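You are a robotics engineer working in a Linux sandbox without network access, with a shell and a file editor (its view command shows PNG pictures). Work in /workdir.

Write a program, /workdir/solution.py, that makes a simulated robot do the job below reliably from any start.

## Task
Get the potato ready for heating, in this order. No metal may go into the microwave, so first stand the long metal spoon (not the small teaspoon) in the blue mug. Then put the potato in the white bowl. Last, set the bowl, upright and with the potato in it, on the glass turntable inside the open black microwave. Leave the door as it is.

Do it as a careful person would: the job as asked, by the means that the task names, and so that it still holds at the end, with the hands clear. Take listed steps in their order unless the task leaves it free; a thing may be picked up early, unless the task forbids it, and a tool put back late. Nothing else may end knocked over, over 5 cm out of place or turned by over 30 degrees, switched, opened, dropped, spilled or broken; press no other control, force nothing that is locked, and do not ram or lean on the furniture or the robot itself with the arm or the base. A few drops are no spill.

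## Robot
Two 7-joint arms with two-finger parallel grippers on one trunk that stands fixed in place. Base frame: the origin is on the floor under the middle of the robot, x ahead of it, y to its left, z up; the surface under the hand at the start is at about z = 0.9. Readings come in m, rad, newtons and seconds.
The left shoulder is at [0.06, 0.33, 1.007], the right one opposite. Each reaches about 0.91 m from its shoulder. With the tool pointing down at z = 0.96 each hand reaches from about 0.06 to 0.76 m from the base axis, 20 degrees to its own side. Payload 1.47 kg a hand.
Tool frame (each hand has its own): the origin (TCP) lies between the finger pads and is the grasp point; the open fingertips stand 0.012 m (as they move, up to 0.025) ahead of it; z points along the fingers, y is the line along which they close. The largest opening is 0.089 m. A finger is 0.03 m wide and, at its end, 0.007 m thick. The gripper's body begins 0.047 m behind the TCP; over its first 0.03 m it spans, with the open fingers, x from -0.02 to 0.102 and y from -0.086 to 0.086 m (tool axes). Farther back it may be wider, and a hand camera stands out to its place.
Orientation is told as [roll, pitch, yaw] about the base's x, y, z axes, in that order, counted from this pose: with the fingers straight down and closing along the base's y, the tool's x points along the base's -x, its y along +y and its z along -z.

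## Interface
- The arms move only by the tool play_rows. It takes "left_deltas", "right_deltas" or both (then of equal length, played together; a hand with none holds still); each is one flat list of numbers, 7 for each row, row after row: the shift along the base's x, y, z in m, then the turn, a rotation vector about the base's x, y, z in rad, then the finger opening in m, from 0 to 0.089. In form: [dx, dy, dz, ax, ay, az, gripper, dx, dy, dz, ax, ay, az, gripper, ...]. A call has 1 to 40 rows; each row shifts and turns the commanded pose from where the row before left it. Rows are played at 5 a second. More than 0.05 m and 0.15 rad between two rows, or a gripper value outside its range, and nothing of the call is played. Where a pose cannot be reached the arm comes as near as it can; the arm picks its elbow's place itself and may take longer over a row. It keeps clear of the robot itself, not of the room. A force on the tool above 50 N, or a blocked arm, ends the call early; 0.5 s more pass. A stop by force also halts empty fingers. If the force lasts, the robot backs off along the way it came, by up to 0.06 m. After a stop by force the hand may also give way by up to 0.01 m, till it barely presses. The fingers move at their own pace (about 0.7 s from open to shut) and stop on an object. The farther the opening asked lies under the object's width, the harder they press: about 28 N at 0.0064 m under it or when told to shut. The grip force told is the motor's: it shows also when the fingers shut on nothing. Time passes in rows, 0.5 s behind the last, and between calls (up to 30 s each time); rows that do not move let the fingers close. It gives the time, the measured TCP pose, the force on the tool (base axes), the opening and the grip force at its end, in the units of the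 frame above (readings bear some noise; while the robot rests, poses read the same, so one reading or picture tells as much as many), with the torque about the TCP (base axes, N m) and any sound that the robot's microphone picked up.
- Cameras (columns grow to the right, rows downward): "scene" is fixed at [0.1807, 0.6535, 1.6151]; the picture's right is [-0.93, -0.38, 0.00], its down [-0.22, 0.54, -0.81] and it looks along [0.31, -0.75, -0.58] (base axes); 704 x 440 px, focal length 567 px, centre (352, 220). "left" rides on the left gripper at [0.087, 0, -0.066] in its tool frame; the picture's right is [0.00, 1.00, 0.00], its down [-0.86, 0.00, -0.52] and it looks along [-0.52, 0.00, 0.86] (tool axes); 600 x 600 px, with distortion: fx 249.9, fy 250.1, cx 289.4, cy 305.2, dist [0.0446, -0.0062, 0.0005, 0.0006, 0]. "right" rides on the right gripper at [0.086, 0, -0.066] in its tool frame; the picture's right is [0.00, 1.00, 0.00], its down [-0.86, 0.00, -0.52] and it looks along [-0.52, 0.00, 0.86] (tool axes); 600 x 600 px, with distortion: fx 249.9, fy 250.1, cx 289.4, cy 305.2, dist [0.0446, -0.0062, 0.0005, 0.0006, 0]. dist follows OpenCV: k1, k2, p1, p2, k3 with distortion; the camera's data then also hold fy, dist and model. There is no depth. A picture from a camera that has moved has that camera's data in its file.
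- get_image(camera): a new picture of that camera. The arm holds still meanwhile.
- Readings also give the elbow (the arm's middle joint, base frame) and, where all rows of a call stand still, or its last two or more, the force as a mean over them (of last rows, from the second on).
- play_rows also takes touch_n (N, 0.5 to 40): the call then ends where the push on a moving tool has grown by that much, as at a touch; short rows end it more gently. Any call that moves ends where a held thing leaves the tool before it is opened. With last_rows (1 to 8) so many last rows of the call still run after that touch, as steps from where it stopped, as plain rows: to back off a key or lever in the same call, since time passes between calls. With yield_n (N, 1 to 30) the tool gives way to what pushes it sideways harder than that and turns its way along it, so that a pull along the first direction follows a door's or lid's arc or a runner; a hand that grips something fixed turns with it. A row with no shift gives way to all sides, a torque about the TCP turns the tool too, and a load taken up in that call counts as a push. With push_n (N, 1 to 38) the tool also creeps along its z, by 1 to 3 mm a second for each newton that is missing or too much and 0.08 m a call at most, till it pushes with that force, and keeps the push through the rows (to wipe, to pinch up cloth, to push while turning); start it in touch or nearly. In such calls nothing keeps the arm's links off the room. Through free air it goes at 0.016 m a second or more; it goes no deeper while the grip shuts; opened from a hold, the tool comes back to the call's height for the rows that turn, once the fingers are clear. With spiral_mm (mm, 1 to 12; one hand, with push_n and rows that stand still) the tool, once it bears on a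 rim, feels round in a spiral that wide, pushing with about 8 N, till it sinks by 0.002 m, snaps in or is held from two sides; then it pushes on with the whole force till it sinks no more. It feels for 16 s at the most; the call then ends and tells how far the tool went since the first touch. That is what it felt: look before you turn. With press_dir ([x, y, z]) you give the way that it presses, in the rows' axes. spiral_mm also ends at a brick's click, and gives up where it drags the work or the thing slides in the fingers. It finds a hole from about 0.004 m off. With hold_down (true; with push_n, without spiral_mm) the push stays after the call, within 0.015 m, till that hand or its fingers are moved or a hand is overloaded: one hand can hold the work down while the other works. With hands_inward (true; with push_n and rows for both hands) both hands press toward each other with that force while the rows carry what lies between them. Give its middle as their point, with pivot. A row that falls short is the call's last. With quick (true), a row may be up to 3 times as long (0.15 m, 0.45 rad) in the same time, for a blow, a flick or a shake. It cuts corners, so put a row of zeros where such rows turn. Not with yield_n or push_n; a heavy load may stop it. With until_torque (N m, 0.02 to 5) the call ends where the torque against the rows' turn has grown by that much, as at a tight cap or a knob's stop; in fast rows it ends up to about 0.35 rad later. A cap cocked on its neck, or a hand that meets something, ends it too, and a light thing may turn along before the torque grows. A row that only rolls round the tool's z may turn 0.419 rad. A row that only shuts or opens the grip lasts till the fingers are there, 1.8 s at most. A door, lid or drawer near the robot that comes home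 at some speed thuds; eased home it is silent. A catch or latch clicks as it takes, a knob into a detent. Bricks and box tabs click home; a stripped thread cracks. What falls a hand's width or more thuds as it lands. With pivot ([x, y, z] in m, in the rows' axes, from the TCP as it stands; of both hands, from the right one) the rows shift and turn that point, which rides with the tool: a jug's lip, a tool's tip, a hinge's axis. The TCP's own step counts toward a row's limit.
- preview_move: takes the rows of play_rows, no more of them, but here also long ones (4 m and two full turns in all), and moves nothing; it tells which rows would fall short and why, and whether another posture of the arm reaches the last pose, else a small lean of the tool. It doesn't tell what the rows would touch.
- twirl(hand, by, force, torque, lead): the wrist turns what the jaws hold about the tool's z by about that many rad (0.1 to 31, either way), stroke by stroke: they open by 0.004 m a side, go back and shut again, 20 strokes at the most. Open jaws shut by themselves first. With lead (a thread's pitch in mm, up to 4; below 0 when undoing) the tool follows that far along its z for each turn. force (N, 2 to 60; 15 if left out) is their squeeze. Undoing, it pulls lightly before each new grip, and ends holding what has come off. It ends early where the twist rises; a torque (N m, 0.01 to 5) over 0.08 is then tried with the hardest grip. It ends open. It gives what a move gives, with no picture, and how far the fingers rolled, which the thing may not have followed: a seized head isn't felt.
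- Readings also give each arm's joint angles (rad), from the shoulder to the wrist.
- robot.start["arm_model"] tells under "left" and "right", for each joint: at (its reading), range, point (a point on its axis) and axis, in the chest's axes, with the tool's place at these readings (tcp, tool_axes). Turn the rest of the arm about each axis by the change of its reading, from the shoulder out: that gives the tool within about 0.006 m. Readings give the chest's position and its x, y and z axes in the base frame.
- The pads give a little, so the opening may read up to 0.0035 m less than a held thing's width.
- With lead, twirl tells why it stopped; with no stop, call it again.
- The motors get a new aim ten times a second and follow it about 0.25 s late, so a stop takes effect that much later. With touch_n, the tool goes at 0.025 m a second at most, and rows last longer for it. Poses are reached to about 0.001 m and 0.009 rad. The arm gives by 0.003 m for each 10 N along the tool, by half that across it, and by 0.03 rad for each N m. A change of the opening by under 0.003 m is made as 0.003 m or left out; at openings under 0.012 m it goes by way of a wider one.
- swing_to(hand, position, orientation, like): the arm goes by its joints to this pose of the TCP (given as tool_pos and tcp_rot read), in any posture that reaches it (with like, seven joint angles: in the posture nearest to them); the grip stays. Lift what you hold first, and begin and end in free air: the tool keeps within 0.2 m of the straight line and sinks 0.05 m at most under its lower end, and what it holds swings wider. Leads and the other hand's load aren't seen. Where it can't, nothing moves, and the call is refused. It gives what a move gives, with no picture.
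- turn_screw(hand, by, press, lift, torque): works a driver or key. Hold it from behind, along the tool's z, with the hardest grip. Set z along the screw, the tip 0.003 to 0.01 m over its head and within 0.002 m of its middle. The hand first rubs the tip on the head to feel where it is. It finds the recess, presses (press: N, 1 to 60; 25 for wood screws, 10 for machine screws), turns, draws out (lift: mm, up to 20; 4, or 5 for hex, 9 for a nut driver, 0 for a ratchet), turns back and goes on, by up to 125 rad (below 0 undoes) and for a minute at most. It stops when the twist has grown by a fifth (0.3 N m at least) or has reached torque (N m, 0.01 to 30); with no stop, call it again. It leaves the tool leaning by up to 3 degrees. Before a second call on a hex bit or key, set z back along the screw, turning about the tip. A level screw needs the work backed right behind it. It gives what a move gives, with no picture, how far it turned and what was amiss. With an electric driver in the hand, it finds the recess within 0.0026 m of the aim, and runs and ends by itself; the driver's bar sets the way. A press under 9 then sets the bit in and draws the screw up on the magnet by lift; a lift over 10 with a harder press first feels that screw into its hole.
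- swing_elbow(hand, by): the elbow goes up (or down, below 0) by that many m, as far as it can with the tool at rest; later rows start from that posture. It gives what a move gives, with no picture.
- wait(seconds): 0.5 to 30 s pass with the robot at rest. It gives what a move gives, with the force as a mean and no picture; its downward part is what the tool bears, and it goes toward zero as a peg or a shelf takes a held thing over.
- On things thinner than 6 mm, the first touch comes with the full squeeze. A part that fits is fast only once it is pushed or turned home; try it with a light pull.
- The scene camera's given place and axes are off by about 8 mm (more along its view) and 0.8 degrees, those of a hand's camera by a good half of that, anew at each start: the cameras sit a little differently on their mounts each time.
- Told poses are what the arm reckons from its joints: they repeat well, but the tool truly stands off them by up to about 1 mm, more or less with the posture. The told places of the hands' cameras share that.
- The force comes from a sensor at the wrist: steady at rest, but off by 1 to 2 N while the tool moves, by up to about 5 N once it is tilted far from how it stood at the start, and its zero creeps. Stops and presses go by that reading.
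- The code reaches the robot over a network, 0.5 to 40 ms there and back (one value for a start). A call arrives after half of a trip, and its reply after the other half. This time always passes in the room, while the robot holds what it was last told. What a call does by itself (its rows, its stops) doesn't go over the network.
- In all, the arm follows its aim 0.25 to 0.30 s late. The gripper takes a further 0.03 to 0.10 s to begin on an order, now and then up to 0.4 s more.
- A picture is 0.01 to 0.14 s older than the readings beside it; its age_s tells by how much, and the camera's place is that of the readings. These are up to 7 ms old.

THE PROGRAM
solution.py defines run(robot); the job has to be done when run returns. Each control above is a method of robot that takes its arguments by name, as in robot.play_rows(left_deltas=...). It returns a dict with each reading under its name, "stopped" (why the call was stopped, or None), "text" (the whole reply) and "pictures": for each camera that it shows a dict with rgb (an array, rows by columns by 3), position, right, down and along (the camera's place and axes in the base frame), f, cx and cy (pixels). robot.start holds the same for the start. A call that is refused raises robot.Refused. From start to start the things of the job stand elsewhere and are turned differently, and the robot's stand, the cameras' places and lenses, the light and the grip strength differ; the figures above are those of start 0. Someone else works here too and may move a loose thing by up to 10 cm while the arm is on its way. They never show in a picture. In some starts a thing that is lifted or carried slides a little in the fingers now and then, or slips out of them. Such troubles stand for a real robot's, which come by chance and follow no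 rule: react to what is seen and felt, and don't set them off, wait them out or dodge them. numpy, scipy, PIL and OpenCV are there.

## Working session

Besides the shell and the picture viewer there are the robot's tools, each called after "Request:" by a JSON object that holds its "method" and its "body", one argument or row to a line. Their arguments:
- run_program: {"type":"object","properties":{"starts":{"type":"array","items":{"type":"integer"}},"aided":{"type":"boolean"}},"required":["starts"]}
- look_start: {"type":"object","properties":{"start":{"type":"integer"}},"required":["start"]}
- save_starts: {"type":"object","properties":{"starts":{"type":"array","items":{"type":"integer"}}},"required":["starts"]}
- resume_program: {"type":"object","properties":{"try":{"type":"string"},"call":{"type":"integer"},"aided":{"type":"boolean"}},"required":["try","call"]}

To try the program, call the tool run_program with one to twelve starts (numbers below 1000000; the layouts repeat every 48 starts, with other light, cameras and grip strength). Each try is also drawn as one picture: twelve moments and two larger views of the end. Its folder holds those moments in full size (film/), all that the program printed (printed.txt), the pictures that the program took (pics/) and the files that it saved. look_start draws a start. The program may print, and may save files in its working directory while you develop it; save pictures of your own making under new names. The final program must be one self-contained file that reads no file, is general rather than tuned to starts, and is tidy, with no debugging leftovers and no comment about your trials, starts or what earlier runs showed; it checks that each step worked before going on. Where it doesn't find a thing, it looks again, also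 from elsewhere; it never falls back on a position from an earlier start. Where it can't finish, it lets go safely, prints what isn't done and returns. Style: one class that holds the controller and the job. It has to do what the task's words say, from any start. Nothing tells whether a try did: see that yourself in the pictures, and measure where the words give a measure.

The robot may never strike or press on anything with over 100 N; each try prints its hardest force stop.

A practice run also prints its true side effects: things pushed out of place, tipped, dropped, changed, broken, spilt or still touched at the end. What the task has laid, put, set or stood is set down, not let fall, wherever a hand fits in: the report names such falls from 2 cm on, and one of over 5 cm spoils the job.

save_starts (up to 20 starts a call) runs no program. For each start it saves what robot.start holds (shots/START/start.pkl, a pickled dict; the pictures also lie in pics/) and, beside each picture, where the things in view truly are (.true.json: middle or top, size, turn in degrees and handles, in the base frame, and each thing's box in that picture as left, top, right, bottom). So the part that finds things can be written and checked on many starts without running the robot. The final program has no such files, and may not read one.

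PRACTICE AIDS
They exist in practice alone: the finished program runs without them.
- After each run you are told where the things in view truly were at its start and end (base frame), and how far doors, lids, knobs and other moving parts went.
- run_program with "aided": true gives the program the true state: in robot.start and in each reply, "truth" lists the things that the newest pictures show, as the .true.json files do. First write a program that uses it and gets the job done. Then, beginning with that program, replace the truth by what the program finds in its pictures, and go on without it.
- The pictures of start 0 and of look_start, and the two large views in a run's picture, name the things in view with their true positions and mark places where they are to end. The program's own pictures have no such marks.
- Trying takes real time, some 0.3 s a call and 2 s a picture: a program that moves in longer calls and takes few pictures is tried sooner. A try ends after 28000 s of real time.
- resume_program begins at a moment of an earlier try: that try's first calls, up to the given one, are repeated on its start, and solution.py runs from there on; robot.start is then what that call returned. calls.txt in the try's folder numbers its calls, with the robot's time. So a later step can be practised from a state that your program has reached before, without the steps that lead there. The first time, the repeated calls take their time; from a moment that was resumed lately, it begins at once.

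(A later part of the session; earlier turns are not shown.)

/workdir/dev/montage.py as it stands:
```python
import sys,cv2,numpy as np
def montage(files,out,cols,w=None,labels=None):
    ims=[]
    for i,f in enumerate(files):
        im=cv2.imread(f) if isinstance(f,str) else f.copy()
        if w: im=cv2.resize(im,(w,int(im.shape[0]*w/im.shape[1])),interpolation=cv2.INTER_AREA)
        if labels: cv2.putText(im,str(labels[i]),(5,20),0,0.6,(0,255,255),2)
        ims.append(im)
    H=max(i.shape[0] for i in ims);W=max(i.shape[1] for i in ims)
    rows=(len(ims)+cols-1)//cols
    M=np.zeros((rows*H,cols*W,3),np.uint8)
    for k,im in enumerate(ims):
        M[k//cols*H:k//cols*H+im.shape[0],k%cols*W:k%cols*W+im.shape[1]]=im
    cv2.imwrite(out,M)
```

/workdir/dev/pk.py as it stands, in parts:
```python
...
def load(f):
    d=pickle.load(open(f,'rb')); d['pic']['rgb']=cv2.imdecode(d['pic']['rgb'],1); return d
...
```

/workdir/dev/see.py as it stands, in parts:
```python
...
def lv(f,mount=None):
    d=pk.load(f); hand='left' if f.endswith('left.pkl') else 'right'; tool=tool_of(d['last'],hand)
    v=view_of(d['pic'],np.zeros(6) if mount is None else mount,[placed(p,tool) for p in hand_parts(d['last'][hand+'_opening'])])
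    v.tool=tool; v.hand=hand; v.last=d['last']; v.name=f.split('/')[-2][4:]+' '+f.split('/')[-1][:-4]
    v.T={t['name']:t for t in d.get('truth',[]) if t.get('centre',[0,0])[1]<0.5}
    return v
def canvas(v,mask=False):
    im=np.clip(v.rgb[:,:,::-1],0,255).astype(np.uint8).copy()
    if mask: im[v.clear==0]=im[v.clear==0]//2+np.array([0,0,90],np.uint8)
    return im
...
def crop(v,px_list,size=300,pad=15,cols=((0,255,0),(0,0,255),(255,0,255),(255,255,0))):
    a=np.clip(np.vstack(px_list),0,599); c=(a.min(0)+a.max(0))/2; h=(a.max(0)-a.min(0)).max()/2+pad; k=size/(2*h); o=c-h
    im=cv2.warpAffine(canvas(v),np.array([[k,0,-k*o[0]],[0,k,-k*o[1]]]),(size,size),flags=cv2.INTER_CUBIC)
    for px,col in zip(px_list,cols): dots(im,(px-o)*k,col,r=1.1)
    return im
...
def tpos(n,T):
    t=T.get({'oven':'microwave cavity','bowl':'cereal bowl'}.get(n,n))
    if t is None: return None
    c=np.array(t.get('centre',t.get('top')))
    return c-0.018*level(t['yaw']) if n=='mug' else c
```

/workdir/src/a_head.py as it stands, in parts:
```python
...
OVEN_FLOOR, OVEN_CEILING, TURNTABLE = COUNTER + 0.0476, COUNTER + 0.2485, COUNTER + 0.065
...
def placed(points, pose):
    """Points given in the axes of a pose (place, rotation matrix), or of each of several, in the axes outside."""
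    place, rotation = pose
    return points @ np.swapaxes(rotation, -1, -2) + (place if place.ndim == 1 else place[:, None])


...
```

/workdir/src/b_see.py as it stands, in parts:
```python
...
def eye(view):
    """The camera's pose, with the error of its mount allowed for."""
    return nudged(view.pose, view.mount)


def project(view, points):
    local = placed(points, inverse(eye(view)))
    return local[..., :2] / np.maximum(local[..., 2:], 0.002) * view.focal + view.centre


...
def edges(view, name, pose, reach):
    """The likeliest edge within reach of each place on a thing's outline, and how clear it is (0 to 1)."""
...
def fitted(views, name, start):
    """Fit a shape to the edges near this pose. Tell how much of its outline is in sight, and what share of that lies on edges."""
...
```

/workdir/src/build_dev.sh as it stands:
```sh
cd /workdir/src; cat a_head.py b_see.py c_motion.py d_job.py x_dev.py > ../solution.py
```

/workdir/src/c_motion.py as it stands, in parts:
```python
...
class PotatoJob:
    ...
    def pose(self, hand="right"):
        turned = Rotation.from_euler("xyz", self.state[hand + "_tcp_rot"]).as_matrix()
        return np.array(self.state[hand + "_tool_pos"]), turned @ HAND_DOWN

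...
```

```bash
cd /workdir && cat src/d_job.py
```

```text
    def start_on(self, plans):
        """Go to the first pose of the best plan that the arm can carry out; give that plan, or None."""
        rated = []
        for plan in sorted(plans, key=lambda plan: -plan.merit)[:40]:
            posture = self.best_posture("right", plan.poses, plan.ends)
            if posture is not None:
                rated.append((plan.merit + posture.merit, plan))
            if len(rated) == 4:
                break
        return next((plan for _, plan in sorted(rated, key=lambda pair: -pair[0]) if self.go_to(plan.poses, ends=plan.ends)), None)

    def close_in(self, planner, name):
        """Hover over a thing until a look from there shows it where the plan has it; give that plan."""
        plan = None
        for _ in range(5):
            plans = planner()
            near = [new for new in plans if plan and new.kind == plan.kind and norm(new.poses[0][0] - plan.poses[0][0]) < 0.02]
            if near and self.room_for(near[0].poses, ends=near[0].ends) > 0.004:
                return near[0]
            plan = self.start_on(plans)
            if plan is None:
                break
            self.watch(name)
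        raise Setback(f"there is no free way to the {name}")

    def grip(self, name, widths, points, way_back):
        """Shut the fingers on a thing that should be of a width in this range."""
        self.sightings = None
        width = self.set_fingers(0.0)
        if not widths[0] < width < widths[1]:
            self.set_fingers(min(WIDE, width + 0.03), 3)
            self.follow(way_back[:1], touch_n=8)
            raise Setback(f"the fingers have missed the {name}")
        pose = joined(inverse(self.pose()), self.at.pop(name))
        self.held = Record(name=name, width=width, pose=pose, points=points, way_back=way_back)

    def release(self, by):
        """Open the fingers gently by so much, and note where the thing is left."""
        held, self.held = self.held, None
        self.at[held.name] = joined(self.pose(), held.pose)
        self.set_fingers(min(WIDE, held.width + by), 4)

    def let_go(self):
        """Set down what the hand holds where it was taken from, or else below the hand, and draw the hand away."""
        if self.held:
            way_back = self.held.way_back
            if self.held.name == "bowl" or self.go_to(way_back):
                self.follow(way_back[:-1], 0.06)
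                self.follow([raised(way_back[-1], -0.02)], touch_n=3)
            else:
                self.follow([raised(self.pose(), COUNTER - self.pose()[0][2])], touch_n=3)
            self.release(0.016)
            ways = [way_back[-2], drawn_back(self.pose(), 0.07), raised(self.pose(), 0.07)]
            self.follow([max(ways[1:], key=lambda end: self.tool_gap(self.outline(), [self.pose(), end]))], touch_n=8)

    # ------------------------------------------------------------ looking

    def look(self, hand="right"):
        tool = self.pose(hand)
        hidden = hand_parts(self.state[hand + "_opening"])
        if hand == "right" and self.held and self.held.name == "potato":
            hidden.append(placed(1.15 * self.held.points, self.held.pose))
        view = view_of(self.robot.get_image(camera=hand)["pictures"][hand], self.mounts[hand], [placed(part, tool) for part in hidden])
        if self.spoon_in is not None:
            view.blocks = list(self.solids(hand, ["counter", "mug handle"]).items())
        return view

    def places_for(self, name, step, z):
        """Places on the free counter where a thing may be: near where it was, if that is known."""
        places = floor_grid((0.17, 0.85), (-0.65, 0.35), step, z)
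        x, y, _ = placed(places, inverse(self.at["oven"])).T
        free = np.min([solid(at_height(places, COUNTER + 0.03)) for solid in self.oven_solids().values()], axis=0) > 0.015
        free &= (x < OVEN_FRONT) & ((x < -0.56) | (y < 0.25))
        return places[free & (apart(places, self.at[name][0]) < 0.14)] if name in self.at else places[free]

    def poses_for(self, name):
        if name == "spoon":
            return upright_poses(self.places_for(name, 0.005, COUNTER + 0.009), range(0, 360, 4))
        if name != "potato":
            return upright_poses(self.places_for(name, 0.006, COUNTER))
        places = self.places_for(name, 0.01, COUNTER + POTATO_HALF[2])
        if "bowl" in self.at:
            places[apart(places, self.at["bowl"][0]) < 0.06, 2] += BOWL_FLOOR
        return upright_poses(places, (0, 45, 90, 135))

    def find(self, name, views, poses=None, needed=0.66):
        """Look for a thing in the views. Tell True if it is found, False if it is gone, None if they do not tell."""
        fits = search(views, name, self.poses_for(name) if poses is None else poses)
        stay = fitted(views, name, self.at[name]) if name in self.at else None
        good = [fit for fit in fits + [stay] if fit and fit.share > needed and fit.seen > 0.45]
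        if not good:
            return False if stay is None or stay.seen > 0.5 and stay.share < 0.4 else None
        best = max(good, key=lambda fit: fit.share + 0.1 * fit.seen + 0.05 * (fit is stay))
        moved = stay is None or apart(best.pose[0], self.at[name][0]) > 0.012
        self.at[name] = best.pose
        if name == "mug" and (moved or len(views) > 1 and self.held is None and best.seen > 1.6):
            self.at[name] = best.pose[0], turn(UP, mug_handle(views, best.pose[0]))
        elif name == "mug":
            self.at[name] = best.pose[0], stay.pose[1]
        if self.sightings is not None and name in ("oven", "bowl", "mug"):
            self.sightings += [Record(name=name, edges=part, pose=self.at[name]) for part in best.edges]
        return True

    def find_spoon(self, views):
        """Look for the spoon in the bowl, in the mug and on the counter; tell whether it is found."""
        self.at.pop("spoon", None)
        if "bowl" in self.at and not self.bowl_is_in() and self.find("spoon", views[:1], spoon_in_bowl(self.at["bowl"][0]), 0.6):
            self.spoon_in = "bowl"
        elif "mug" in self.at and self.find_spoon_in_mug(views) > 0.57:
            self.spoon_in = "mug"
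        elif self.at.pop("spoon", None) is ... or self.find("spoon", views[:1], needed=0.62):
            self.spoon_in = "counter"
        return "spoon" in self.at

    def find_spoon_in_mug(self, views):
        """Note the likeliest way for the spoon to lean in the mug; tell how well that shows."""
        poses = spoon_in_mug(self.at["mug"][0])
        shown, rod = np.sum([handle_likeness(view, self.at["mug"][0], poses) for view in views], axis=0)
        best = np.argmax(rod / (shown + 0.3))
        self.at["spoon"] = poses[0][best], poses[1][best]
        return rod[best] / (shown[best] + 0.3)

    def find_held_spoon(self, view):
        """Measure how the spoon has slid between the fingers."""
        tool = self.pose()
        stay = fitted([view], "held spoon", joined(tool, self.held.pose))
        best = max(search([view], "held spoon", slid_poses(tool, self.held.first_pose), 10) + [stay],
                   key=lambda fit: fit.share + 0.08 * (fit is stay))
        if best.share > 0.4:
            self.held.pose = joined(inverse(tool), best.pose)

    def adjust_mounts(self):
        """Work out how the cameras sit on their mounts, such that their sightings of the same things agree."""
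        used = [seen for seen in self.sightings if apart(seen.pose[0], self.at[seen.name][0]) < 0.02]
        names, start = sorted({seen.name for seen in used}), dict(self.at)

        def errors(values):
            for mount, steps in zip(self.mounts.values(), values.reshape(-1, 6)):
                mount[:] = steps * MOUNT_DOUBT
            for name, steps in zip(names, values.reshape(-1, 6)[2:]):
                self.at[name] = nudged(start[name], steps * SHAPES[name].play)
            return np.concatenate([misses(seen.edges, self.at[seen.name]) * seen.edges.weights for seen in used] + [1.5 * values])

        first = np.concatenate([mount / MOUNT_DOUBT for mount in self.mounts.values()] + [np.zeros(6 * len(names))])
        errors(optimize.least_squares(errors, first, loss="soft_l1", f_scale=1.5, max_nfev=15).x)

    def get_ready(self):
        """Put the left camera over the counter, out of the right arm's way, and find the microwave."""
        if not self.go_to([(np.array([0.30, 0.33, 1.36]), hand_axes(-80, 22))], hand="left"):
            raise Setback("the left arm cannot get out of the way")
        poses = upright_poses(floor_grid((0.7, 1.1), (-0.6, 0.1), 0.013, 0), range(-45, 21, 5))
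        for y, heading in ((-0.17, 0), (-0.2, -20), (-0.1, 20)):
            if "oven" not in self.at and self.go_to([(np.array([0.42, y, 1.27]), hand_axes(heading, 30))]):
                view = self.look()
                if self.find("oven", [view], poses):
                    self.find("bowl", [view])
        if "oven" not in self.at:
            raise Setback("the microwave is not to be seen")
        for roll in (40, -40):
            ahead = hand_axes(self.inward(), 30)
            if self.go_to([(self.in_oven(-0.38, 0, COUNTER + 0.27), turn(ahead @ [-0.52, 0, 0.86], roll) @ ahead)]):
                self.find("oven", [self.look()], poses)
                self.adjust_mounts()

    def survey(self):
        """Look over the counter until all the things are found, from further places if need be."""
        missing = {"bowl", "mug", "potato", "spoon"} - ({"bowl", "potato"} if self.bowl_is_in() else set())
        self.set_fingers(WIDE)
        for x, y in ((-0.53, 0), (-0.56, 0.14), (-0.5, -0.12), (-0.38, 0), (-0.62, 0)):
            places = [(self.in_oven(x, y, COUNTER + 0.37) + 0.1 * level(heading), hand_axes(heading, tilt))
                      for heading, tilt in ((0, -12), (180, -20))]
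            if self.start_on([Record(merit=0, poses=[pose], ends=None) for pose in places]) is None:
                continue
            views = [self.look(), self.look("left")]
            for name in ("bowl", "mug", "potato"):
                if name in missing and self.find(name, views[:1]):
                    missing.remove(name)
                elif name in missing:
                    self.at.pop(name, None)
            if self.sightings is not None:
                self.sightings += [Record(name=name, edges=fit.edges[0], pose=fit.pose) for name in ("bowl", "mug") if name in self.at
                                   for fit in [fitted(views[1:], name, self.at[name])] if fit.share > 0.6]
                self.adjust_mounts()
            if "mug" in self.at:
                self.at["mug"] = self.at["mug"][0], turn(UP, mug_handle(views, self.at["mug"][0]))
            if "spoon" in missing and self.find_spoon(views):
                missing.remove("spoon")
            if not missing:
                return
        raise Setback("not to be found: the " + " and the ".join(sorted(missing)))

    def watch(self, wanted):
        """Look with both cameras whether the things are still where they were, the wanted one above all."""
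        views, before = [self.look(), self.look("left")], dict(self.at)
        found = {name: self.find(name, views) for name in ("bowl", "mug", "potato")
                 if name in self.at and not (name == "potato" and self.potato_is_in())}
        if self.sightings is not None:
            self.adjust_mounts()
        moved = {name for name in found if apart(self.at[name][0], before[name][0]) > 0.01}
        if self.held and self.held.name == "spoon":
            self.find_held_spoon(views[0])
        elif self.spoon_in == "mug" and "mug" in moved:
            self.find_spoon_in_mug(views)
        elif wanted == "spoon":
            found["spoon"] = self.find("spoon", views[:1], spoon_in_bowl(self.at["bowl"][0]) if self.spoon_in == "bowl" else None, 0.6)
        if found.get(wanted) is False or "bowl" in moved and self.held is None:
            raise Setback(f"the {wanted} is no longer where it was")

    def potato_is_in(self):
        return "potato" in self.at and "bowl" in self.at and apart(self.at["potato"][0], self.at["bowl"][0]) < 0.045

    def bowl_is_in(self):
        return "bowl" in self.at and apart(self.at["bowl"][0], self.in_oven(0, 0)) < TURNTABLE_RADIUS

    # ------------------------------------------------------------ the spoon

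    def spoon_plans(self):
        along = self.at["spoon"][1][:, 0]
        slope, plans = np.degrees(np.arcsin(along[2])), []
        for tilt, roll in itertools.product((0, -12, 12), (0, 15, -15, 28, -28)):
            r = turn(along, roll) @ hand_axes(heading_of(along), slope - 29 + tilt)
            p = placed(-0.007 * UP, self.at["spoon"]) - 0.013 * r[:, 2]
            p[2] += max(0, COUNTER + 0.002 - placed(hand_points(0.01), (p, r))[:, 2].min())
            poses = [drawn_back((p, r), 0.08), (p, r), (p + 0.1 * UP - 0.02 * level(heading_of(along)), r)]
            gap = self.tool_gap(hand_points(0.04), poses, ["spoon", "counter"])
            if gap > 0.004:
                merit = min(gap, 0.012) - 0.0002 * (abs(tilt) + abs(roll))
                plans.append(Record(kind=(tilt, roll), merit=merit, poses=poses, ends=None))
        return plans

    def mug_plans(self):
        """Ways to bring the held spoon head first into the mug, so that it leans as it will come to rest."""
        tip, own = placed(SPOON_TIP, self.held.pose), axes(self.held.pose[1][:, 0], np.array([0, 1.0, 0]))
        spoon, shut, slack = placed(self.held.points, self.held.pose), hand_points(0.01), hand_points(0.04)
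        plans = []
        for heading, (side, lean, cost) in itertools.product(range(-30, 211, 15), MUG_LEANS):
            def pose(lean, offset, z):
                way = level(heading + side)
                r = axes(UP + np.tan(np.radians(lean)) * way, level(heading + 90)) @ own.T
                return self.at["mug"][0] + offset * way + z * UP - r @ tip, r
            poses = [pose(lean / 3, 0, MUG_HEIGHT + 0.06), pose(lean / 3, 0, MUG_HEIGHT + 0.018),
                     pose(lean / 2, -0.0001 * lean, 0.05), pose(lean, -0.0005 * lean, MUG_FLOOR)]
            away = raised(drawn_back(poses[-1], 0.06), 0.02)
            gap = min(self.tool_gap(shut, poses), self.tool_gap(slack, [poses[-1], away]),
                      self.tool_gap(spoon, poses, ["mug", "mug handle", "counter"]) + 0.01)
            if gap > 0.008:
                merit = min(gap, 0.025) - cost - 0.00006 * abs(heading - 105)
                plans.append(Record(kind=(heading, side), merit=merit, poses=poses + [away], ends=None))
        return plans

    def stand_spoon(self):
        self.set_fingers(0.04)
        above, grasp, lifted = self.close_in(self.spoon_plans, "spoon").poses
        self.follow([above, drawn_back(grasp, 0.03)])
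        self.follow([grasp], touch_n=4)
        self.grip("spoon", (0.002, 0.02), spoon_points(18), [lifted, grasp])
        self.held.first_pose = self.held.pose
        self.follow([lifted], 0.08)
        self.find_held_spoon(self.look())
        for attempt in range(4):
            above, over, half, down, away = self.close_in(self.mug_plans, "mug").poses
            self.follow([above, over], 0.08)
            expected = joined(self.pose(), self.held.pose)
            check = fitted([self.look()], "held spoon", expected)
            if attempt > 1 or check.share > 0.35 and norm(placed(SPOON_TIP, check.pose) - placed(SPOON_TIP, expected)) < 0.012:
                self.follow([half, down, raised(down, -0.008)], touch_n=2.5)
                if self.pose()[0][2] < down[0][2] + 0.025:
                    break
            self.follow([over, above], 0.06)
        else:
            raise Setback("the spoon does not go into the mug")
        self.release(0.028)
        self.spoon_in = "mug"
        self.follow([away], 0.06)

    # ------------------------------------------------------------ the potato

    def potato_plans(self):
        wide, plans = hand_points(WIDE), []
        for flip, off, tilt, roll in itertools.product((0, 180), (0, 12, -12, 24, -24), (0, 15, -15, 28, -28), (0, 12, -12, 22, -22)):
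            heading = heading_at(self.at["potato"]) + flip + off
            grasp = self.at["potato"][0] + (0.008 + 0.0002 * abs(roll)) * UP, hand_axes(heading, tilt, roll)
            poses = [drawn_back(grasp, 0.09), grasp, raised(grasp, 0.095)]
            gap = min(self.tool_gap(wide, poses, ["potato", "counter"]), self.tool_gap(wide, [grasp], ["potato"]) + 0.01)
            if gap > 0.004:
                merit = min(gap, 0.02) - 0.0003 * (abs(off) + abs(roll)) - 0.0002 * abs(tilt)
                plans.append(Record(kind=(flip, off, tilt, roll), merit=merit, poses=poses, ends=None))
        return plans

    def laying_plans(self):
        """Ways to lay the held potato in the bowl, best with its flat side to where the bowl will be gripped."""
        holding, plans = hand_points(0.078), []
        tilt = np.degrees(np.arcsin(self.held.pose[1][2, 0]) * np.sign(-self.held.pose[1][0, 0]))
        for flip, off in itertools.product((0, 180), (0, 30, -30, 60, -60, 90)):
            r = hand_axes(self.inward() + flip + off, tilt)
            down = self.at["bowl"][0] + (BOWL_FLOOR + POTATO_HALF[2]) * UP - r @ (self.held.pose[0] * [1, 0, 1]), r
            poses = [raised(down, 0.09), down]
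            gap = self.tool_gap(holding, poses, ["bowl", "counter"])
            if gap > 0.008:
                merit = min(gap, 0.02) - 0.0001 * abs(off) - 0.001 * norm(turn_between(self.pose()[1], r))
                plans.append(Record(kind=(flip, off), merit=merit, poses=poses, ends=None))
        return plans

    def fill_bowl(self):
        above, grasp, lifted = self.close_in(self.potato_plans, "potato").poses
        self.follow([above, drawn_back(grasp, 0.045)])
        self.follow([grasp], touch_n=4)
        self.grip("potato", (0.045, 0.082), SHAPES["potato"].points[::3], [lifted, grasp])
        self.follow([lifted], 0.08)
        over, down = self.close_in(self.laying_plans, "bowl").poses
        self.follow([over, raised(down, 0.07)])
        self.follow([raised(down, -0.012)], touch_n=2.5)
        if self.pose()[0][2] > down[0][2] + 0.03:
            self.follow([over], 0.06)
            raise Setback("the potato does not go into the bowl")
        self.release(0.014)
        self.follow([over], 0.06)

    # ------------------------------------------------------------ the bowl

    @staticmethod
    def rim_hold(foot, side, heading, off=0.0):
        """The pose with the bowl's wall between the fingers, on its left (1) or right (-1) side, or so far off it."""
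        wall = turn([1, 0, 0], -side * RIM_FLARE) @ UP
        sine, cosine = np.sin(np.radians(RIM_PITCH)), np.cos(np.radians(RIM_PITCH))
        r = axes(cosine * level(0) - sine * wall, -sine * level(0) - cosine * wall)
        p = [0, side * RIM_OUT, RIM_UP] + off * unit(wall - r[:, 2])
        return joined((foot, turn(UP, heading)), (p, r))

    def oven_poses(self, side):
        """The hand's way with the bowl from before the microwave to the turntable's front, and out without it."""
        entry = self.inward() + side * RIM_ENTRY
        stations = [(PORCH, COUNTER + CARRY, 0), (PORCH, TURNTABLE + 0.035, 0), (-0.095, TURNTABLE + 0.035, 0),
                    (-0.074, TURNTABLE + 0.01, 0), (-0.074, TURNTABLE, 0), (-0.074, TURNTABLE, 0.06), (-0.16, TURNTABLE, 0.07)]
        return [self.rim_hold(self.in_oven(x, 0, z), side, entry, off) for x, z, off in stations]

    def bowl_plans(self):
        """Ways to grip the bowl's rim and carry it to the front of the microwave, low if nothing is in the way."""
        foot, porch, plans = self.at["bowl"][0], self.in_oven(PORCH, 0, COUNTER), []
        ends = {side: self.postures_before(self.oven_poses(side)) for side in (1, -1)}
        for side, off, height in itertools.product((1, -1), range(-120, 121, 15), (CARRY, 0.11)):
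            entry = self.inward() + side * RIM_ENTRY
            above, grasp = self.rim_hold(foot, side, entry + off, 0.07), self.rim_hold(foot, side, entry + off)
            carry = [self.rim_hold(foot + share * (porch - foot) + height * UP, side, entry + (1 - share) * off)
                     for share in np.linspace(0, 1, 7)] + self.oven_poses(side)[:1]
            load = np.vstack([hand_points(0.016), placed(lathe(BOWL_PROFILE[::2] + BOWL_PROFILE[-1:], 20) + foot, inverse(grasp))])
            gap = min(self.tool_gap(hand_points(RIM_OPENING), [above, grasp], ["bowl", "potato", "counter"]),
                      self.tool_gap(load, [grasp] + carry, ["bowl", "potato", "counter"]))
            if gap > 0.006:
                beside = self.tool_gap(hand_points(RIM_OPENING), [grasp], ["bowl", "counter"])
                merit = min(gap, 0.025) + 2 * min(beside, 0.001) - 0.00003 * abs(off) - 0.002 * side - 0.1 * height
                plans.append(Record(kind=(side, off, height), merit=merit, poses=[above, grasp, *carry], ends=ends[side]))
        return plans

    def load_oven(self):
        self.set_fingers(RIM_OPENING)
        plan = self.close_in(self.bowl_plans, "bowl")
        above, grasp, *carry = plan.poses
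        porch, high, mouth, low, down, off, out = self.oven_poses(plan.kind[0])
        self.follow([above])
        self.follow([grasp], touch_n=4)
        self.grip("bowl", (0.003, 0.024), lathe(BOWL_PROFILE, 20), [above, grasp])
        del self.at["potato"]
        self.held.way_back = [carry[0], grasp]
        self.follow(carry[:1], 0.04)
        self.follow(carry[1:], 0.1)
        self.held.way_back = [porch, raised(porch, -CARRY)]
        if not self.free_the_elbow([high, mouth, low, down, off, out]):
            raise Setback("the arm cannot reach into the microwave")
        self.held.way_back = [high] + self.held.way_back
        self.follow([high, (high[0] + 0.03 * level(self.inward()), high[1])], 0.08)
        self.follow([mouth, low, raised(down, -0.012)], touch_n=3)
        shift = self.pose()[0] - down[0]
        if apart(shift, UP) > 0.023:
            raise Setback("the bowl catches on its way in")
        self.release(0.016)
        self.follow([(off[0] + shift, off[1])], touch_n=4)
        self.follow([(out[0] + shift, out[1])], 0.08)

    def look_into_oven(self):
        """Tell whether the bowl stands in the microwave; note where, and whether the potato shows in it."""
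        self.set_fingers(WIDE)
        places = floor_grid((-0.11, 0.07), (-0.08, 0.08), 0.005, TURNTABLE)
        for x, z in ((-0.24, 0.265), (-0.3, 0.24)):
            if self.go_to([(self.in_oven(x, 0, COUNTER + z), hand_axes(self.inward(), 35))]):
                view = self.look()
                if self.find("bowl", [view], upright_poses(placed(places, self.at["oven"])), 0.5):
                    return True
        return False

    def centre_bowl(self):
        """Slide the bowl to the turntable's middle, with both fingertips against its rim."""
        foot, goal = self.at["bowl"][0], self.in_oven(-0.003, 0)
        heading = self.inward() + np.clip((heading_of(goal - foot) - self.inward() + 180) % 360 - 180, -25, 25)
        r, way = hand_axes(heading, 62), level(heading)
        touch = foot + (BOWL_HEIGHT - 0.003) * UP - 0.07 * way - 0.0226 * r[:, 2]
        before, near, pushed = ((touch + along * way, r) for along in (-0.09, -0.02, (goal - foot) @ way))
        self.set_fingers(0.05)
        if not self.go_to([before, near, pushed]):
            raise Setback("there is no free way to push the bowl")
        self.follow([near])
        self.follow([pushed], touch_n=10)
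        self.follow([before], 0.08)

    def run(self):
        self.get_ready()
        self.survey()
        self.stand_spoon()
        self.survey()
        self.fill_bowl()
        self.survey()
        self.load_oven()
        self.look_into_oven()
        self.centre_bowl()
        self.look_into_oven()
        self.survey()
```

```bash
cd /workdir && cat src/x_dev.py; ls dev runs | head -80
```

```text
# ------------------------------------------------------------ dev
import pickle, time as _time
LOG = open('log.txt', 'w', buffering=1)


class Dev(PotatoJob):
    count = 0
    truth = {}

    def note(self, *what):
        print(f"{self.state['time']:6.1f}", *what, file=LOG)

    def where(self):
        s = self.state
        return f"p={s['right_tool_pos']} F={s['right_force']} o={s['right_opening']}"

    def take(self, reply, feeling=False):
        extra = [l for l in reply['text'].split('\n') if l and not l.startswith(('left', 'right', 'time', 'chest', 'truth', 'stopped'))]
        self.state = reply
        if reply['stopped'] or extra:
            self.note('STOP', str(reply['stopped'])[:60], [e[:150] for e in extra], self.where())
        PotatoJob.take(self, reply, feeling)

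    def look(self, hand="right"):
        import sys
        tag = sys._getframe(1).f_code.co_name.replace('_', '')
        if tag.startswith('<'): tag = sys._getframe(2).f_code.co_name.replace('_', '')
        real, me = self.robot, self

        class Spy:
            def get_image(self, camera):
                r = real.get_image(camera=camera)
                me.count += 1
                pic = dict(r['pictures'][hand]); pic['rgb'] = cv2.imencode('.png', pic['rgb'])[1]
                pickle.dump({'pic': pic, 'truth': r.get('truth', []), 'last': {k: v for k, v in me.state.items() if k not in ('pictures', 'truth', 'text')},
                             'at': me.at, 'mounts': me.mounts, 'held': me.held, 'spoon_in': me.spoon_in}, open(f'p{me.count:02d}_{tag}_{hand}.pkl', 'wb'))
                me.note(f'look p{me.count:02d}', tag, hand)
                for t in r.get('truth', []):
                    c = np.array(t.get('centre', t.get('top', [0, 9, 0])), float)
                    n = {'microwave cavity': 'oven', 'cereal bowl': 'bowl'}.get(t['name'], t['name'])
                    if n in ('oven', 'bowl', 'mug', 'potato', 'spoon') and c[1] < 0.5:
                        if n == 'mug': c = c - 0.018 * level(t['yaw'])
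                        old = me.truth.get(n)
                        if old is None or norm(old[0] - c) > 0.003: me.note('   TRUTH', n, c.round(3), t['yaw'], t.get('tilt'))
                        me.truth[n] = (c, t['yaw'])
                return r
        self.robot = Spy()
        try:
            return PotatoJob.look(self, hand)
        finally:
            self.robot = real

    def err(self, name, pose):
        if name not in self.truth: return f'at {pose[0].round(3)} {heading_at(pose):.0f}'
        c, yaw = self.truth[name]
        if name == 'spoon': return f'e={norm(placed(np.array([-0.0555, 0, 0]), pose) - c) * 1000:.0f}'
        return f'e={apart(pose[0], c) * 1000:.1f}' + (f' a={(heading_at(pose) - yaw + (90 if name == "mug" else 0) + 90) % (360 if name == "mug" else 180) - (180 if name == "mug" else 90):.0f}' if name in ('mug', 'potato') else '')

    def find(self, name, views, poses=None, needed=0.66):
        global fitted
        real, fits = fitted, []
        def spy(*a):
            fits.append(real(*a)); return fits[-1]
        fitted = spy
        try: result = PotatoJob.find(self, name, views, poses, needed)
        finally: fitted = real
        own = [f for f in fits if name in self.at and norm(f.pose[0] - self.at[name][0]) < 0.012]
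        show = lambda fs: '%.2f/%.2f' % max([(f.share, f.seen) for f in fs], default=(0, 0))
        self.note('  find', name, result, show(own), 'other', show([f for f in fits if not any(f is o for o in own)]), self.err(name, self.at[name]) if name in self.at else '')
        return result

    def find_spoon_in_mug(self, views):
        score = PotatoJob.find_spoon_in_mug(self, views)
        self.note(f'  find in mug {score:.2f}', self.err('spoon', self.at['spoon']))
        return score

    def find_held_spoon(self, view):
        before = placed(SPOON_TIP, self.held.pose)
        PotatoJob.find_held_spoon(self, view)
        pose = joined(self.pose(), self.held.pose)
        self.note(f'  find held {fitted([view], "held spoon", pose).share:.2f} tip moved', ((placed(SPOON_TIP, self.held.pose) - before) * 1000).round(), self.err('spoon', pose))

    def adjust_mounts(self):
        PotatoJob.adjust_mounts(self)
        self.note('  mounts', *[np.r_[m[:3] * 1000, np.degrees(m[3:])].round(1).tolist() for m in self.mounts.values()], *[n + ' ' + self.err(n, self.at[n]) for n in ('oven', 'bowl', 'mug') if n in self.at])

    def start_on(self, plans):
        t = _time.process_time()
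        plan = PotatoJob.start_on(self, plans)
        if plan is None or hasattr(plan, 'kind'): self.note('plan', len(plans), plan and (plan.kind, round(float(plan.merit), 4)), f'cpu {_time.process_time() - t:.1f}')
        return plan

    def grip(self, name, *a):
        self.note('grip', name, self.where())
        PotatoJob.grip(self, name, *a)
        self.note('gripped', name, self.where())

    def release(self, by):
        self.note('release', self.held.name, self.where())
        PotatoJob.release(self, by)


def run(robot):
    job = Dev(robot)
    try:
        job.run()
    except Exception:
        import traceback
        traceback.print_exc(file=LOG); print(traceback.format_exc()[-400:])
    job.note('END cpu', round(_time.process_time()))
dev:
allmock.sh
ba.py
ba2.py
base.py
cam.py
col.py
gs.py
gs2.py
gs3.py
kin.py
links.py
meas.py
mock.py
montage.py
ns.py
ov.py
pk.py
pr.sh
s1.py
s2.py
s3.py
s4.py
see.py
sp.py
sp2.py
t1.py
t10.py
t2.py
t3.py
t4.py
t5.py
t6.py
t7.py
t8.py
t9.py
truth.py

runs:
004_start0
005_start12
006_start0
007_start0
008_start0
009_start0
010_start0
011_start0
011_start17
012_start17
013_start17
014_start17
015_start17
016_start0
016_start1
016_start15
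016_start17
016_start4
016_start9
```

```bash
cd /workdir && sh src/build_dev.sh && python3 -c "import ast;ast.parse(open('solution.py').read())" && cat dev/mock.py && cat dev/allmock.sh && cat dev/see.py dev/pk.py
```

```text
import sys,time,importlib.util,numpy as np,copy,os
from truth import *; from kin import *; from base import R0
class Refused(Exception): pass
class Mock:
    Refused=Refused
    def __init__(s,n,T=None):
        s.start=start(n); s.T=copy.deepcopy(list((T or truth(n)).values())); s.start['truth']=s.T
        s.arm={h:Arm(s.start,h) for h in('left','right')}; s.q={h:s.arm[h].at.copy() for h in s.arm}; s.o={h:0.089 for h in s.arm}; s.t=0; s.calls=0
    def reply(s):
        d={'stopped':None,'text':'','time':s.t}; s.calls+=1
        for h in s.arm:
            p,R,_,_=s.arm[h].fk(s.q[h]); d[h+'_tool_pos']=p.round(4).tolist(); d[h+'_tcp_rot']=Ro.from_matrix(R@R0).as_euler('xyz').round(4).tolist()
            d[h+'_joint angles']=s.q[h].round(3).tolist(); d[h+'_opening']=s.o[h]; d[h+'_force']=[0,0,0]; d[h+'_moment']=[0,0,0]; d[h+'_gripper_force']=0
        return d
    def play_rows(s,right_deltas=None,left_deltas=None,**k):
        h='right' if right_deltas else 'left'; right_deltas=right_deltas or left_deltas; p,R,_,_=s.arm[h].fk(s.q[h])
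        for r in np.array(right_deltas).reshape(-1,7):
            assert np.linalg.norm(r[:3])<=.05 and np.linalg.norm(r[3:6])<=.15 and 0<=r[6]<=.089
            p=p+r[:3]; R=Ro.from_rotvec(r[3:6]).as_matrix()@R; s.q[h],ok=s.arm[h].ik(p,R,s.q[h]); s.t+=.2; s.o[h]=r[6] if r[6]>0 else getattr(s,'shut',0.01)
            if not ok: print('MOCK: out of reach')
            if h=='right': s.carry(p,R,r[6])
        return s.reply()
    def carry(s,p,R,o):
        names={'spoon':0.012,'potato':0.066,'cereal bowl':0.016}
        if o<=0 and not getattr(s,'got',None):
            s.n=getattr(s,'n',-1)+1; t=[t for t in s.T if t['name']==list(names)[min(s.n,2)]][0]
            s.got=(t,R.T@(np.array(t['centre'])-p),R.copy(),t['yaw']); s.shut=names[t['name']]
        if o<=0:
            t,c,R1,yaw=s.got; t['centre']=(p+R@c).round(3).tolist(); s.o['right']=s.shut
            v=R@R1.T@[np.cos(np.radians(yaw)),np.sin(np.radians(yaw)),0]; t['yaw']=round(np.degrees(np.arctan2(v[1],v[0])))
            if t['name']=='spoon' and t['centre'][2]>.97: t['tilt']=80
        elif getattr(s,'got',None) and o>s.shut+.002: s.got=None
    def swing_to(s,hand,position,orientation,like):
        s.q[hand]=np.array(like); s.t+=1.5; return s.reply()
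    def wait(s,seconds): s.t+=seconds; return s.reply()
    def get_image(s,camera): return {'truth':s.T,'pictures':{}}
def load(f='/workdir/solution.py'):
    sp=importlib.util.spec_from_file_location('sol',f); m=importlib.util.module_from_spec(sp); sp.loader.exec_module(m); return m
if __name__=='__main__':
    m=load(); os.makedirs('/tmp/mock',exist_ok=True); os.chdir('/tmp/mock')
    for n in sys.argv[1:]:
        t=time.time(); m.run(Mock(int(n))); print('cpu',time.time()-t)
cd /workdir/dev
python3 -c "
from truth import *
print('\n'.join(str(s) for s in starts() if s<48))" | xargs -P2 -I{} sh -c 'OMP_NUM_THREADS=1 python3 mock.py {} > /tmp/mock_{}.txt 2>&1'
for i in $(seq 0 47); do [ -f /tmp/mock_$i.txt ] && echo $i $(grep -E "plan|UNFIN|MOCK|Error|cpu" /tmp/mock_$i.txt | sed 's/|.*//; s/^ *[0-9.]* plan//; s/\(0\.[0-9][0-9][0-9]\)[0-9]*/\1/' | uniq); done
import sys,glob,pickle,time; sys.path.insert(0,'/workdir/dev')
import pk
from montage import montage
exec(open('/workdir/src/a_head.py').read()+open('/workdir/src/b_see.py').read())
def tool_of(last,hand): return np.array(last[hand+'_tool_pos']), Rotation.from_euler('xyz',last[hand+'_tcp_rot']).as_matrix()@HAND_DOWN
def lv(f,mount=None):
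    d=pk.load(f); hand='left' if f.endswith('left.pkl') else 'right'; tool=tool_of(d['last'],hand)
    v=view_of(d['pic'],np.zeros(6) if mount is None else mount,[placed(p,tool) for p in hand_parts(d['last'][hand+'_opening'])])
    v.tool=tool; v.hand=hand; v.last=d['last']; v.name=f.split('/')[-2][4:]+' '+f.split('/')[-1][:-4]
    v.T={t['name']:t for t in d.get('truth',[]) if t.get('centre',[0,0])[1]<0.5}
    return v
def canvas(v,mask=False):
    im=np.clip(v.rgb[:,:,::-1],0,255).astype(np.uint8).copy()
    if mask: im[v.clear==0]=im[v.clear==0]//2+np.array([0,0,90],np.uint8)
    return im
def dots(im,px,col=(0,255,0),k=1,r=1):
    for p in px:
        if np.abs(p).max()<3000: cv2.circle(im,tuple(int(x) for x in np.round(((p+0.5)*k-0.5)*16)),int(r*16),col,-1,cv2.LINE_AA,4)
def crop(v,px_list,size=300,pad=15,cols=((0,255,0),(0,0,255),(255,0,255),(255,255,0))):
    a=np.clip(np.vstack(px_list),0,599); c=(a.min(0)+a.max(0))/2; h=(a.max(0)-a.min(0)).max()/2+pad; k=size/(2*h); o=c-h
    im=cv2.warpAffine(canvas(v),np.array([[k,0,-k*o[0]],[0,k,-k*o[1]]]),(size,size),flags=cv2.INTER_CUBIC)
    for px,col in zip(px_list,cols): dots(im,(px-o)*k,col,r=1.1)
    return im
def shot(fit,i=0,size=300,pad=15):
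    e=fit.edges[i]; px=project(e.view,placed(e.points,fit.pose)); return crop(e.view,[px[e.seen],px[~e.seen]],size,pad)
def tpos(n,T):
    t=T.get({'oven':'microwave cavity','bowl':'cereal bowl'}.get(n,n))
    if t is None: return None
    c=np.array(t.get('centre',t.get('top')))
    return c-0.018*level(t['yaw']) if n=='mug' else c
import pickle,cv2,glob,numpy as np
def load(f):
    d=pickle.load(open(f,'rb')); d['pic']['rgb']=cv2.imdecode(d['pic']['rgb'],1); return d
def bgr(f): return load(f)['pic']['rgb'][:,:,::-1].copy()
def mont(fs,out,cols=3,w=None):
    from montage import montage
    montage([bgr(f) for f in fs],out,cols,w,[f.split('/')[-1][:-4] for f in fs])
if __name__=='__main__':
    import sys
    fs=[f for a in sys.argv[4:] for f in sorted(glob.glob(a))]
    mont(fs,sys.argv[1],int(sys.argv[2]),int(sys.argv[3]))
```

Request:
{"method": "run_program", "body": {
  "starts": [0],
  "aided": true
}}

```text
start 0: the program ran to its end; ended at 177 s after 95 calls; force stops 0; side effects: none; picture: runs/017_start0/film.png
truly, at the start (base frame, m): spoon middle [0.475, -0.014, 0.959], turned -81.0 degrees; mug middle [0.269, 0.11, 0.947], turned 8.0 degrees; potato middle [0.332, -0.047, 0.926], turned -166.0 degrees; cereal bowl middle [0.48, -0.07, 0.934], turned -90.0 degrees; microwave cavity top [0.873, -0.23, 0.965], turned -106.0 degrees; microwave door middle [0.611, 0.062, 1.042], turned to 100.0 degrees (shut 0.0, open 100.0); thaw by time key middle [0.652, -0.394, 1.101], slid to -0.0 (shut 0.0, open 0.001); bun top middle [0.601, 0.35, 0.95]; beef patty middle [0.601, 0.347, 0.928]; bun base middle [0.599, 0.35, 0.914]
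truly, at the end (base frame, m): spoon middle [0.245, 0.134, 0.983], turned -73.0 degrees; mug middle [0.269, 0.11, 0.947], turned 8.0 degrees; potato middle [0.872, -0.23, 0.999], turned 124.0 degrees; cereal bowl middle [0.868, -0.233, 0.999], turned -135.0 degrees; microwave door middle [0.611, 0.062, 1.042], turned to 100.0 degrees (shut 0.0, open 100.0)
truly, parts that move: microwave door turns from 0 (shut) to 100 (open) degrees: 100 at the start, 100 to 100 on the way, 100 at the end; thaw by time key slides from 0 (shut) to 1 (open) mm: -0 at the start, -0 to -0 on the way, -0 at the end; burger carton lid turns from 0 (shut) to 150 (open) degrees: -0 at the start, -0 to -0 on the way, -0 at the end; weight down key slides from 0 (shut) to 1 (open) mm: -0 at the start, -0 to -0 on the way, -0 at the end; countdown key slides from 0 (shut) to 1 (open) mm: -0 at the start, -0 to -0 on the way, -0 at the end; stop key slides from 0 (shut) to 1 (open) mm: -0 at the start, -0 to -0 on the way, -0 at the end; popcorn key slides from 0 (shut) to 1 (open) mm: -0 at the start, -0 to -0 on the way, -0 at the end; thaw by weight key slides from 0 (shut) to 1 (open) mm: -0 at the start, -0 to -0 on the way, -0 at the end
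```

```bash
cd /workdir && cut -c1-190 runs/017_start0/log.txt
```

```text
  20.0 look p01 getready right
  20.0    TRUTH spoon [ 0.475 -0.014  0.959] -81.0 33
  20.0    TRUTH mug [0.251 0.107 0.947] 8.0 0
  20.0    TRUTH potato [ 0.332 -0.047  0.926] -166.0 0
  20.0    TRUTH bowl [ 0.48  -0.07   0.934] -90.0 0
  20.0    TRUTH oven [ 0.873 -0.23   0.965] -106.0 None
  20.0   find oven True 0.94/1.00 other 0.00/0.00 e=12.2
  20.0   find bowl True 0.90/1.00 other 0.13/1.00 e=8.6
  22.6 look p02 getready right
  22.6   find oven None 0.48/0.98 other 0.48/1.00 e=12.2
  22.6   mounts [0.0, 0.0, 0.0, 0.0, 0.0, 0.0] [-0.0, 1.3, -0.8, 0.0, 0.0, 0.0] oven e=11.2 bowl e=8.1
  25.7 look p03 getready right
  25.7   find oven None 0.54/0.97 other 0.37/0.98 e=11.2
  25.7   mounts [0.0, 0.0, 0.0, 0.0, 0.0, 0.0] [-0.0, 1.4, -0.8, 0.0, 0.0, 0.0] oven e=11.1 bowl e=8.0
  39.6 look p04 survey right
  39.6 look p05 survey left
  39.6   find bowl True 0.93/1.00 other 0.15/0.91 e=7.3
  39.6   find mug True 0.81/1.00 other 0.19/1.00 e=10.8 a=4
  39.6   find potato True 0.91/1.00 other 0.34/1.00 e=7.9 a=-7
  39.6   mounts [1.7, 1.1, 2.4, -0.2, -0.0, 0.1] [6.0, 3.4, 1.9, 0.1, 0.3, -0.1] oven e=2.6 bowl e=0.5 mug e=1.7 a=4
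  39.6   find spoon True 0.75/1.00 other 0.51/1.00 e=2
  46.1 plan 8 ((0, 0), 0.012) cpu 0.6
  46.1 look p06 watch right
  46.1 look p07 watch left
  46.1   find bowl True 0.87/0.81 other 0.09/1.38 e=2.4
  46.1   find mug True 0.81/2.00 other 0.18/2.00 e=2.3 a=0
  46.1   find potato True 0.81/2.00 other 0.34/2.00 e=2.1 a=-4
  46.1   mounts [1.8, -0.2, 1.2, -0.3, 0.0, 0.2] [8.5, 4.9, 1.4, 0.3, -0.2, -0.0] oven e=3.3 bowl e=0.4 mug e=2.6 a=0
  46.1   find spoon True 0.75/1.00 other 0.00/0.00 e=2
  51.2 grip spoon p=[0.4676, 0.0374, 0.994] F=[0.3, 0.5, -0.1] o=0.0405
  52.7 gripped spoon p=[0.4677, 0.0372, 0.9939] F=[0.5, 0.0, 0.1] o=0.0121
  54.7 look p08 standspoon right
  54.7    TRUTH spoon [ 0.479 -0.035  1.059] -82.0 33
  54.7   find held 0.81 tip moved [-1.  2.  2.] e=2
  59.5 plan 95 ((105, 0), 0.025) cpu 0.3
  59.5 look p09 watch right
  59.5    TRUTH spoon [0.249 0.124 1.148] -71.0 84
  59.5 look p10 watch left
  59.5   find bowl True 0.92/0.72 other 0.17/0.78 e=0.4
  59.5   find mug True 0.80/1.00 other 0.40/1.00 e=2.4 a=0
  59.5   find potato True 0.86/1.00 other 0.00/0.00 e=3.4 a=-1
  59.5   find held 0.72 tip moved [ 0. -1.  1.] e=1
  63.8 look p11 standspoon right
  63.8    TRUTH spoon [0.249 0.124 1.108] -70.0 84
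  70.0 STOP stopped in row 7 (right hand): the force on the tool changed [] p=[0.2377, 0.1649, 1.0484] F=[0.0, 0.0, -1.1] o=0.0121
  70.0 release spoon p=[0.2377, 0.1649, 1.0484] F=[0.0, 0.0, -1.1] o=0.0121
  79.0 look p12 survey right
  79.0    TRUTH spoon [0.245 0.134 0.983] -73.0 55
  79.0 look p13 survey left
  79.0   find bowl True 0.94/1.00 other 0.09/1.00 e=0.4
  79.0   find mug True 0.79/0.91 other 0.19/0.92 e=3.0 a=0
  79.0   find potato True 0.92/1.00 other 0.31/1.00 e=2.2 a=-8
  79.0   find spoon False 0.00/0.00 other 0.16/1.00 
  79.0   find in mug 0.69 e=8
  86.0 plan 225 ((180, 0, 0, 0), 0.02) cpu 0.4
  86.0 look p14 watch right
  86.0 look p15 watch left
  86.0   find bowl True 0.92/0.84 other 0.08/0.94 e=1.4
  86.0   find mug True 0.69/1.20 other 0.12/1.27 e=2.1 a=0
  86.0   find potato True 0.82/1.41 other 0.00/0.00 e=0.8 a=-4
  92.8 grip potato p=[0.3319, -0.0478, 0.9341] F=[0.2, 0.0, -0.2] o=0.0887
  94.3 gripped potato p=[0.3325, -0.0488, 0.9341] F=[0.2, 0.1, 0.1] o=0.066
  98.3 plan 12 ((180, 0), 0.0195) cpu 0.3
  98.3 look p16 watch right
  98.3    TRUTH potato [ 0.48  -0.069  1.026] 169.0 1
  98.3 look p17 watch left
  98.3   find bowl True 0.92/1.09 other 0.04/1.06 e=2.2
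  98.3   find mug True 0.80/0.91 other 0.31/0.91 e=2.5 a=0
 103.7 STOP stopped in row 4 (right hand): the force on the tool changed [] p=[0.4787, -0.0681, 0.9421] F=[0.3, 0.1, -1.6] o=0.066
 103.7 release potato p=[0.4787, -0.0681, 0.9421] F=[0.3, 0.1, -1.6] o=0.066
 112.5 look p18 survey right
 112.5    TRUTH potato [ 0.479 -0.067  0.934] 168.0 0
 112.5 look p19 survey left
 112.5   find bowl True 0.95/1.00 other 0.11/0.98 e=1.5
 112.5   find mug True 0.76/0.81 other 0.25/0.95 e=1.3 a=0
 112.5   find potato True 0.89/1.00 other 0.00/0.00 e=2.6 a=-11
 112.5   find spoon False 0.00/0.00 other 0.15/0.80 
 112.5   find in mug 0.68 e=7
 121.5 plan 44 ((-1, 45, 0.025), 0.0251) cpu 0.3
 121.5 look p20 watch right
 121.5 look p21 watch left
 121.5   find bowl True 0.88/1.44 other 0.00/0.00 e=1.2
 121.5   find mug True 0.80/0.86 other 0.19/0.84 e=2.7 a=0
 127.7 grip bowl p=[0.4468, -0.1257, 0.9513] F=[0.4, -0.1, 0.0] o=0.0296
 129.8 gripped bowl p=[0.4468, -0.1262, 0.9505] F=[-0.2, -0.1, -0.5] o=0.0139
 144.6 STOP stopped in row 9 (right hand): the force on the tool changed [] p=[0.7363, -0.2272, 1.0258] F=[0.2, 0.1, -4.9] o=0.0151
 144.6 release bowl p=[0.7363, -0.2272, 1.0258] F=[0.2, 0.1, -4.9] o=0.0151
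 155.6 look p22 lookintooven right
 155.6    TRUTH potato [ 0.806 -0.205  0.999] 124.0 0
 155.6    TRUTH bowl [ 0.802 -0.208  0.999] -135.0 0
 155.6   find bowl True 0.53/1.00 other 0.33/1.00 e=2.4
 170.7 look p23 lookintooven right
 170.7    TRUTH potato [ 0.872 -0.23   0.999] 124.0 0
 170.7    TRUTH bowl [ 0.868 -0.233  0.999] -135.0 0
 170.7   find bowl True 0.59/0.92 other 0.05/1.00 e=4.9
 176.9 look p24 survey right
 176.9 look p25 survey left
 176.9   find mug True 0.78/0.81 other 0.20/0.94 e=1.9 a=0
 176.9   find in mug 0.68 e=7
 176.9 END cpu 28
```

```bash
cd /workdir && cat > dev/v1.py <<'E'
from see import *
ims=[]
for f in sys.argv[2:]:
    d=pk.load(f); v=lv(f,d['mounts']['right']); c=tpos('bowl',v.T)
    fit=fitted([v],'bowl',(np.array([c[0],c[1],TURNTABLE]),np.eye(3))); e=fit.edges[0]
    px=project(v,placed(e.points,fit.pose)); print(round(fit.share,2), (fit.pose[0]-c)[:2].round(4))
    ims+= [canvas(v), crop(v,[e.pixels[e.weights>0.5],px[e.weights<=0.5]],600,25)]
montage(ims,sys.argv[1],4,400)
E
cd dev && python3 v1.py /tmp/a.png ../runs/017_start0/p2[23]*.pkl
```

```text
0.53 [-0.0023 -0.0002]
0.58 [-0.0033 -0.0006]
```

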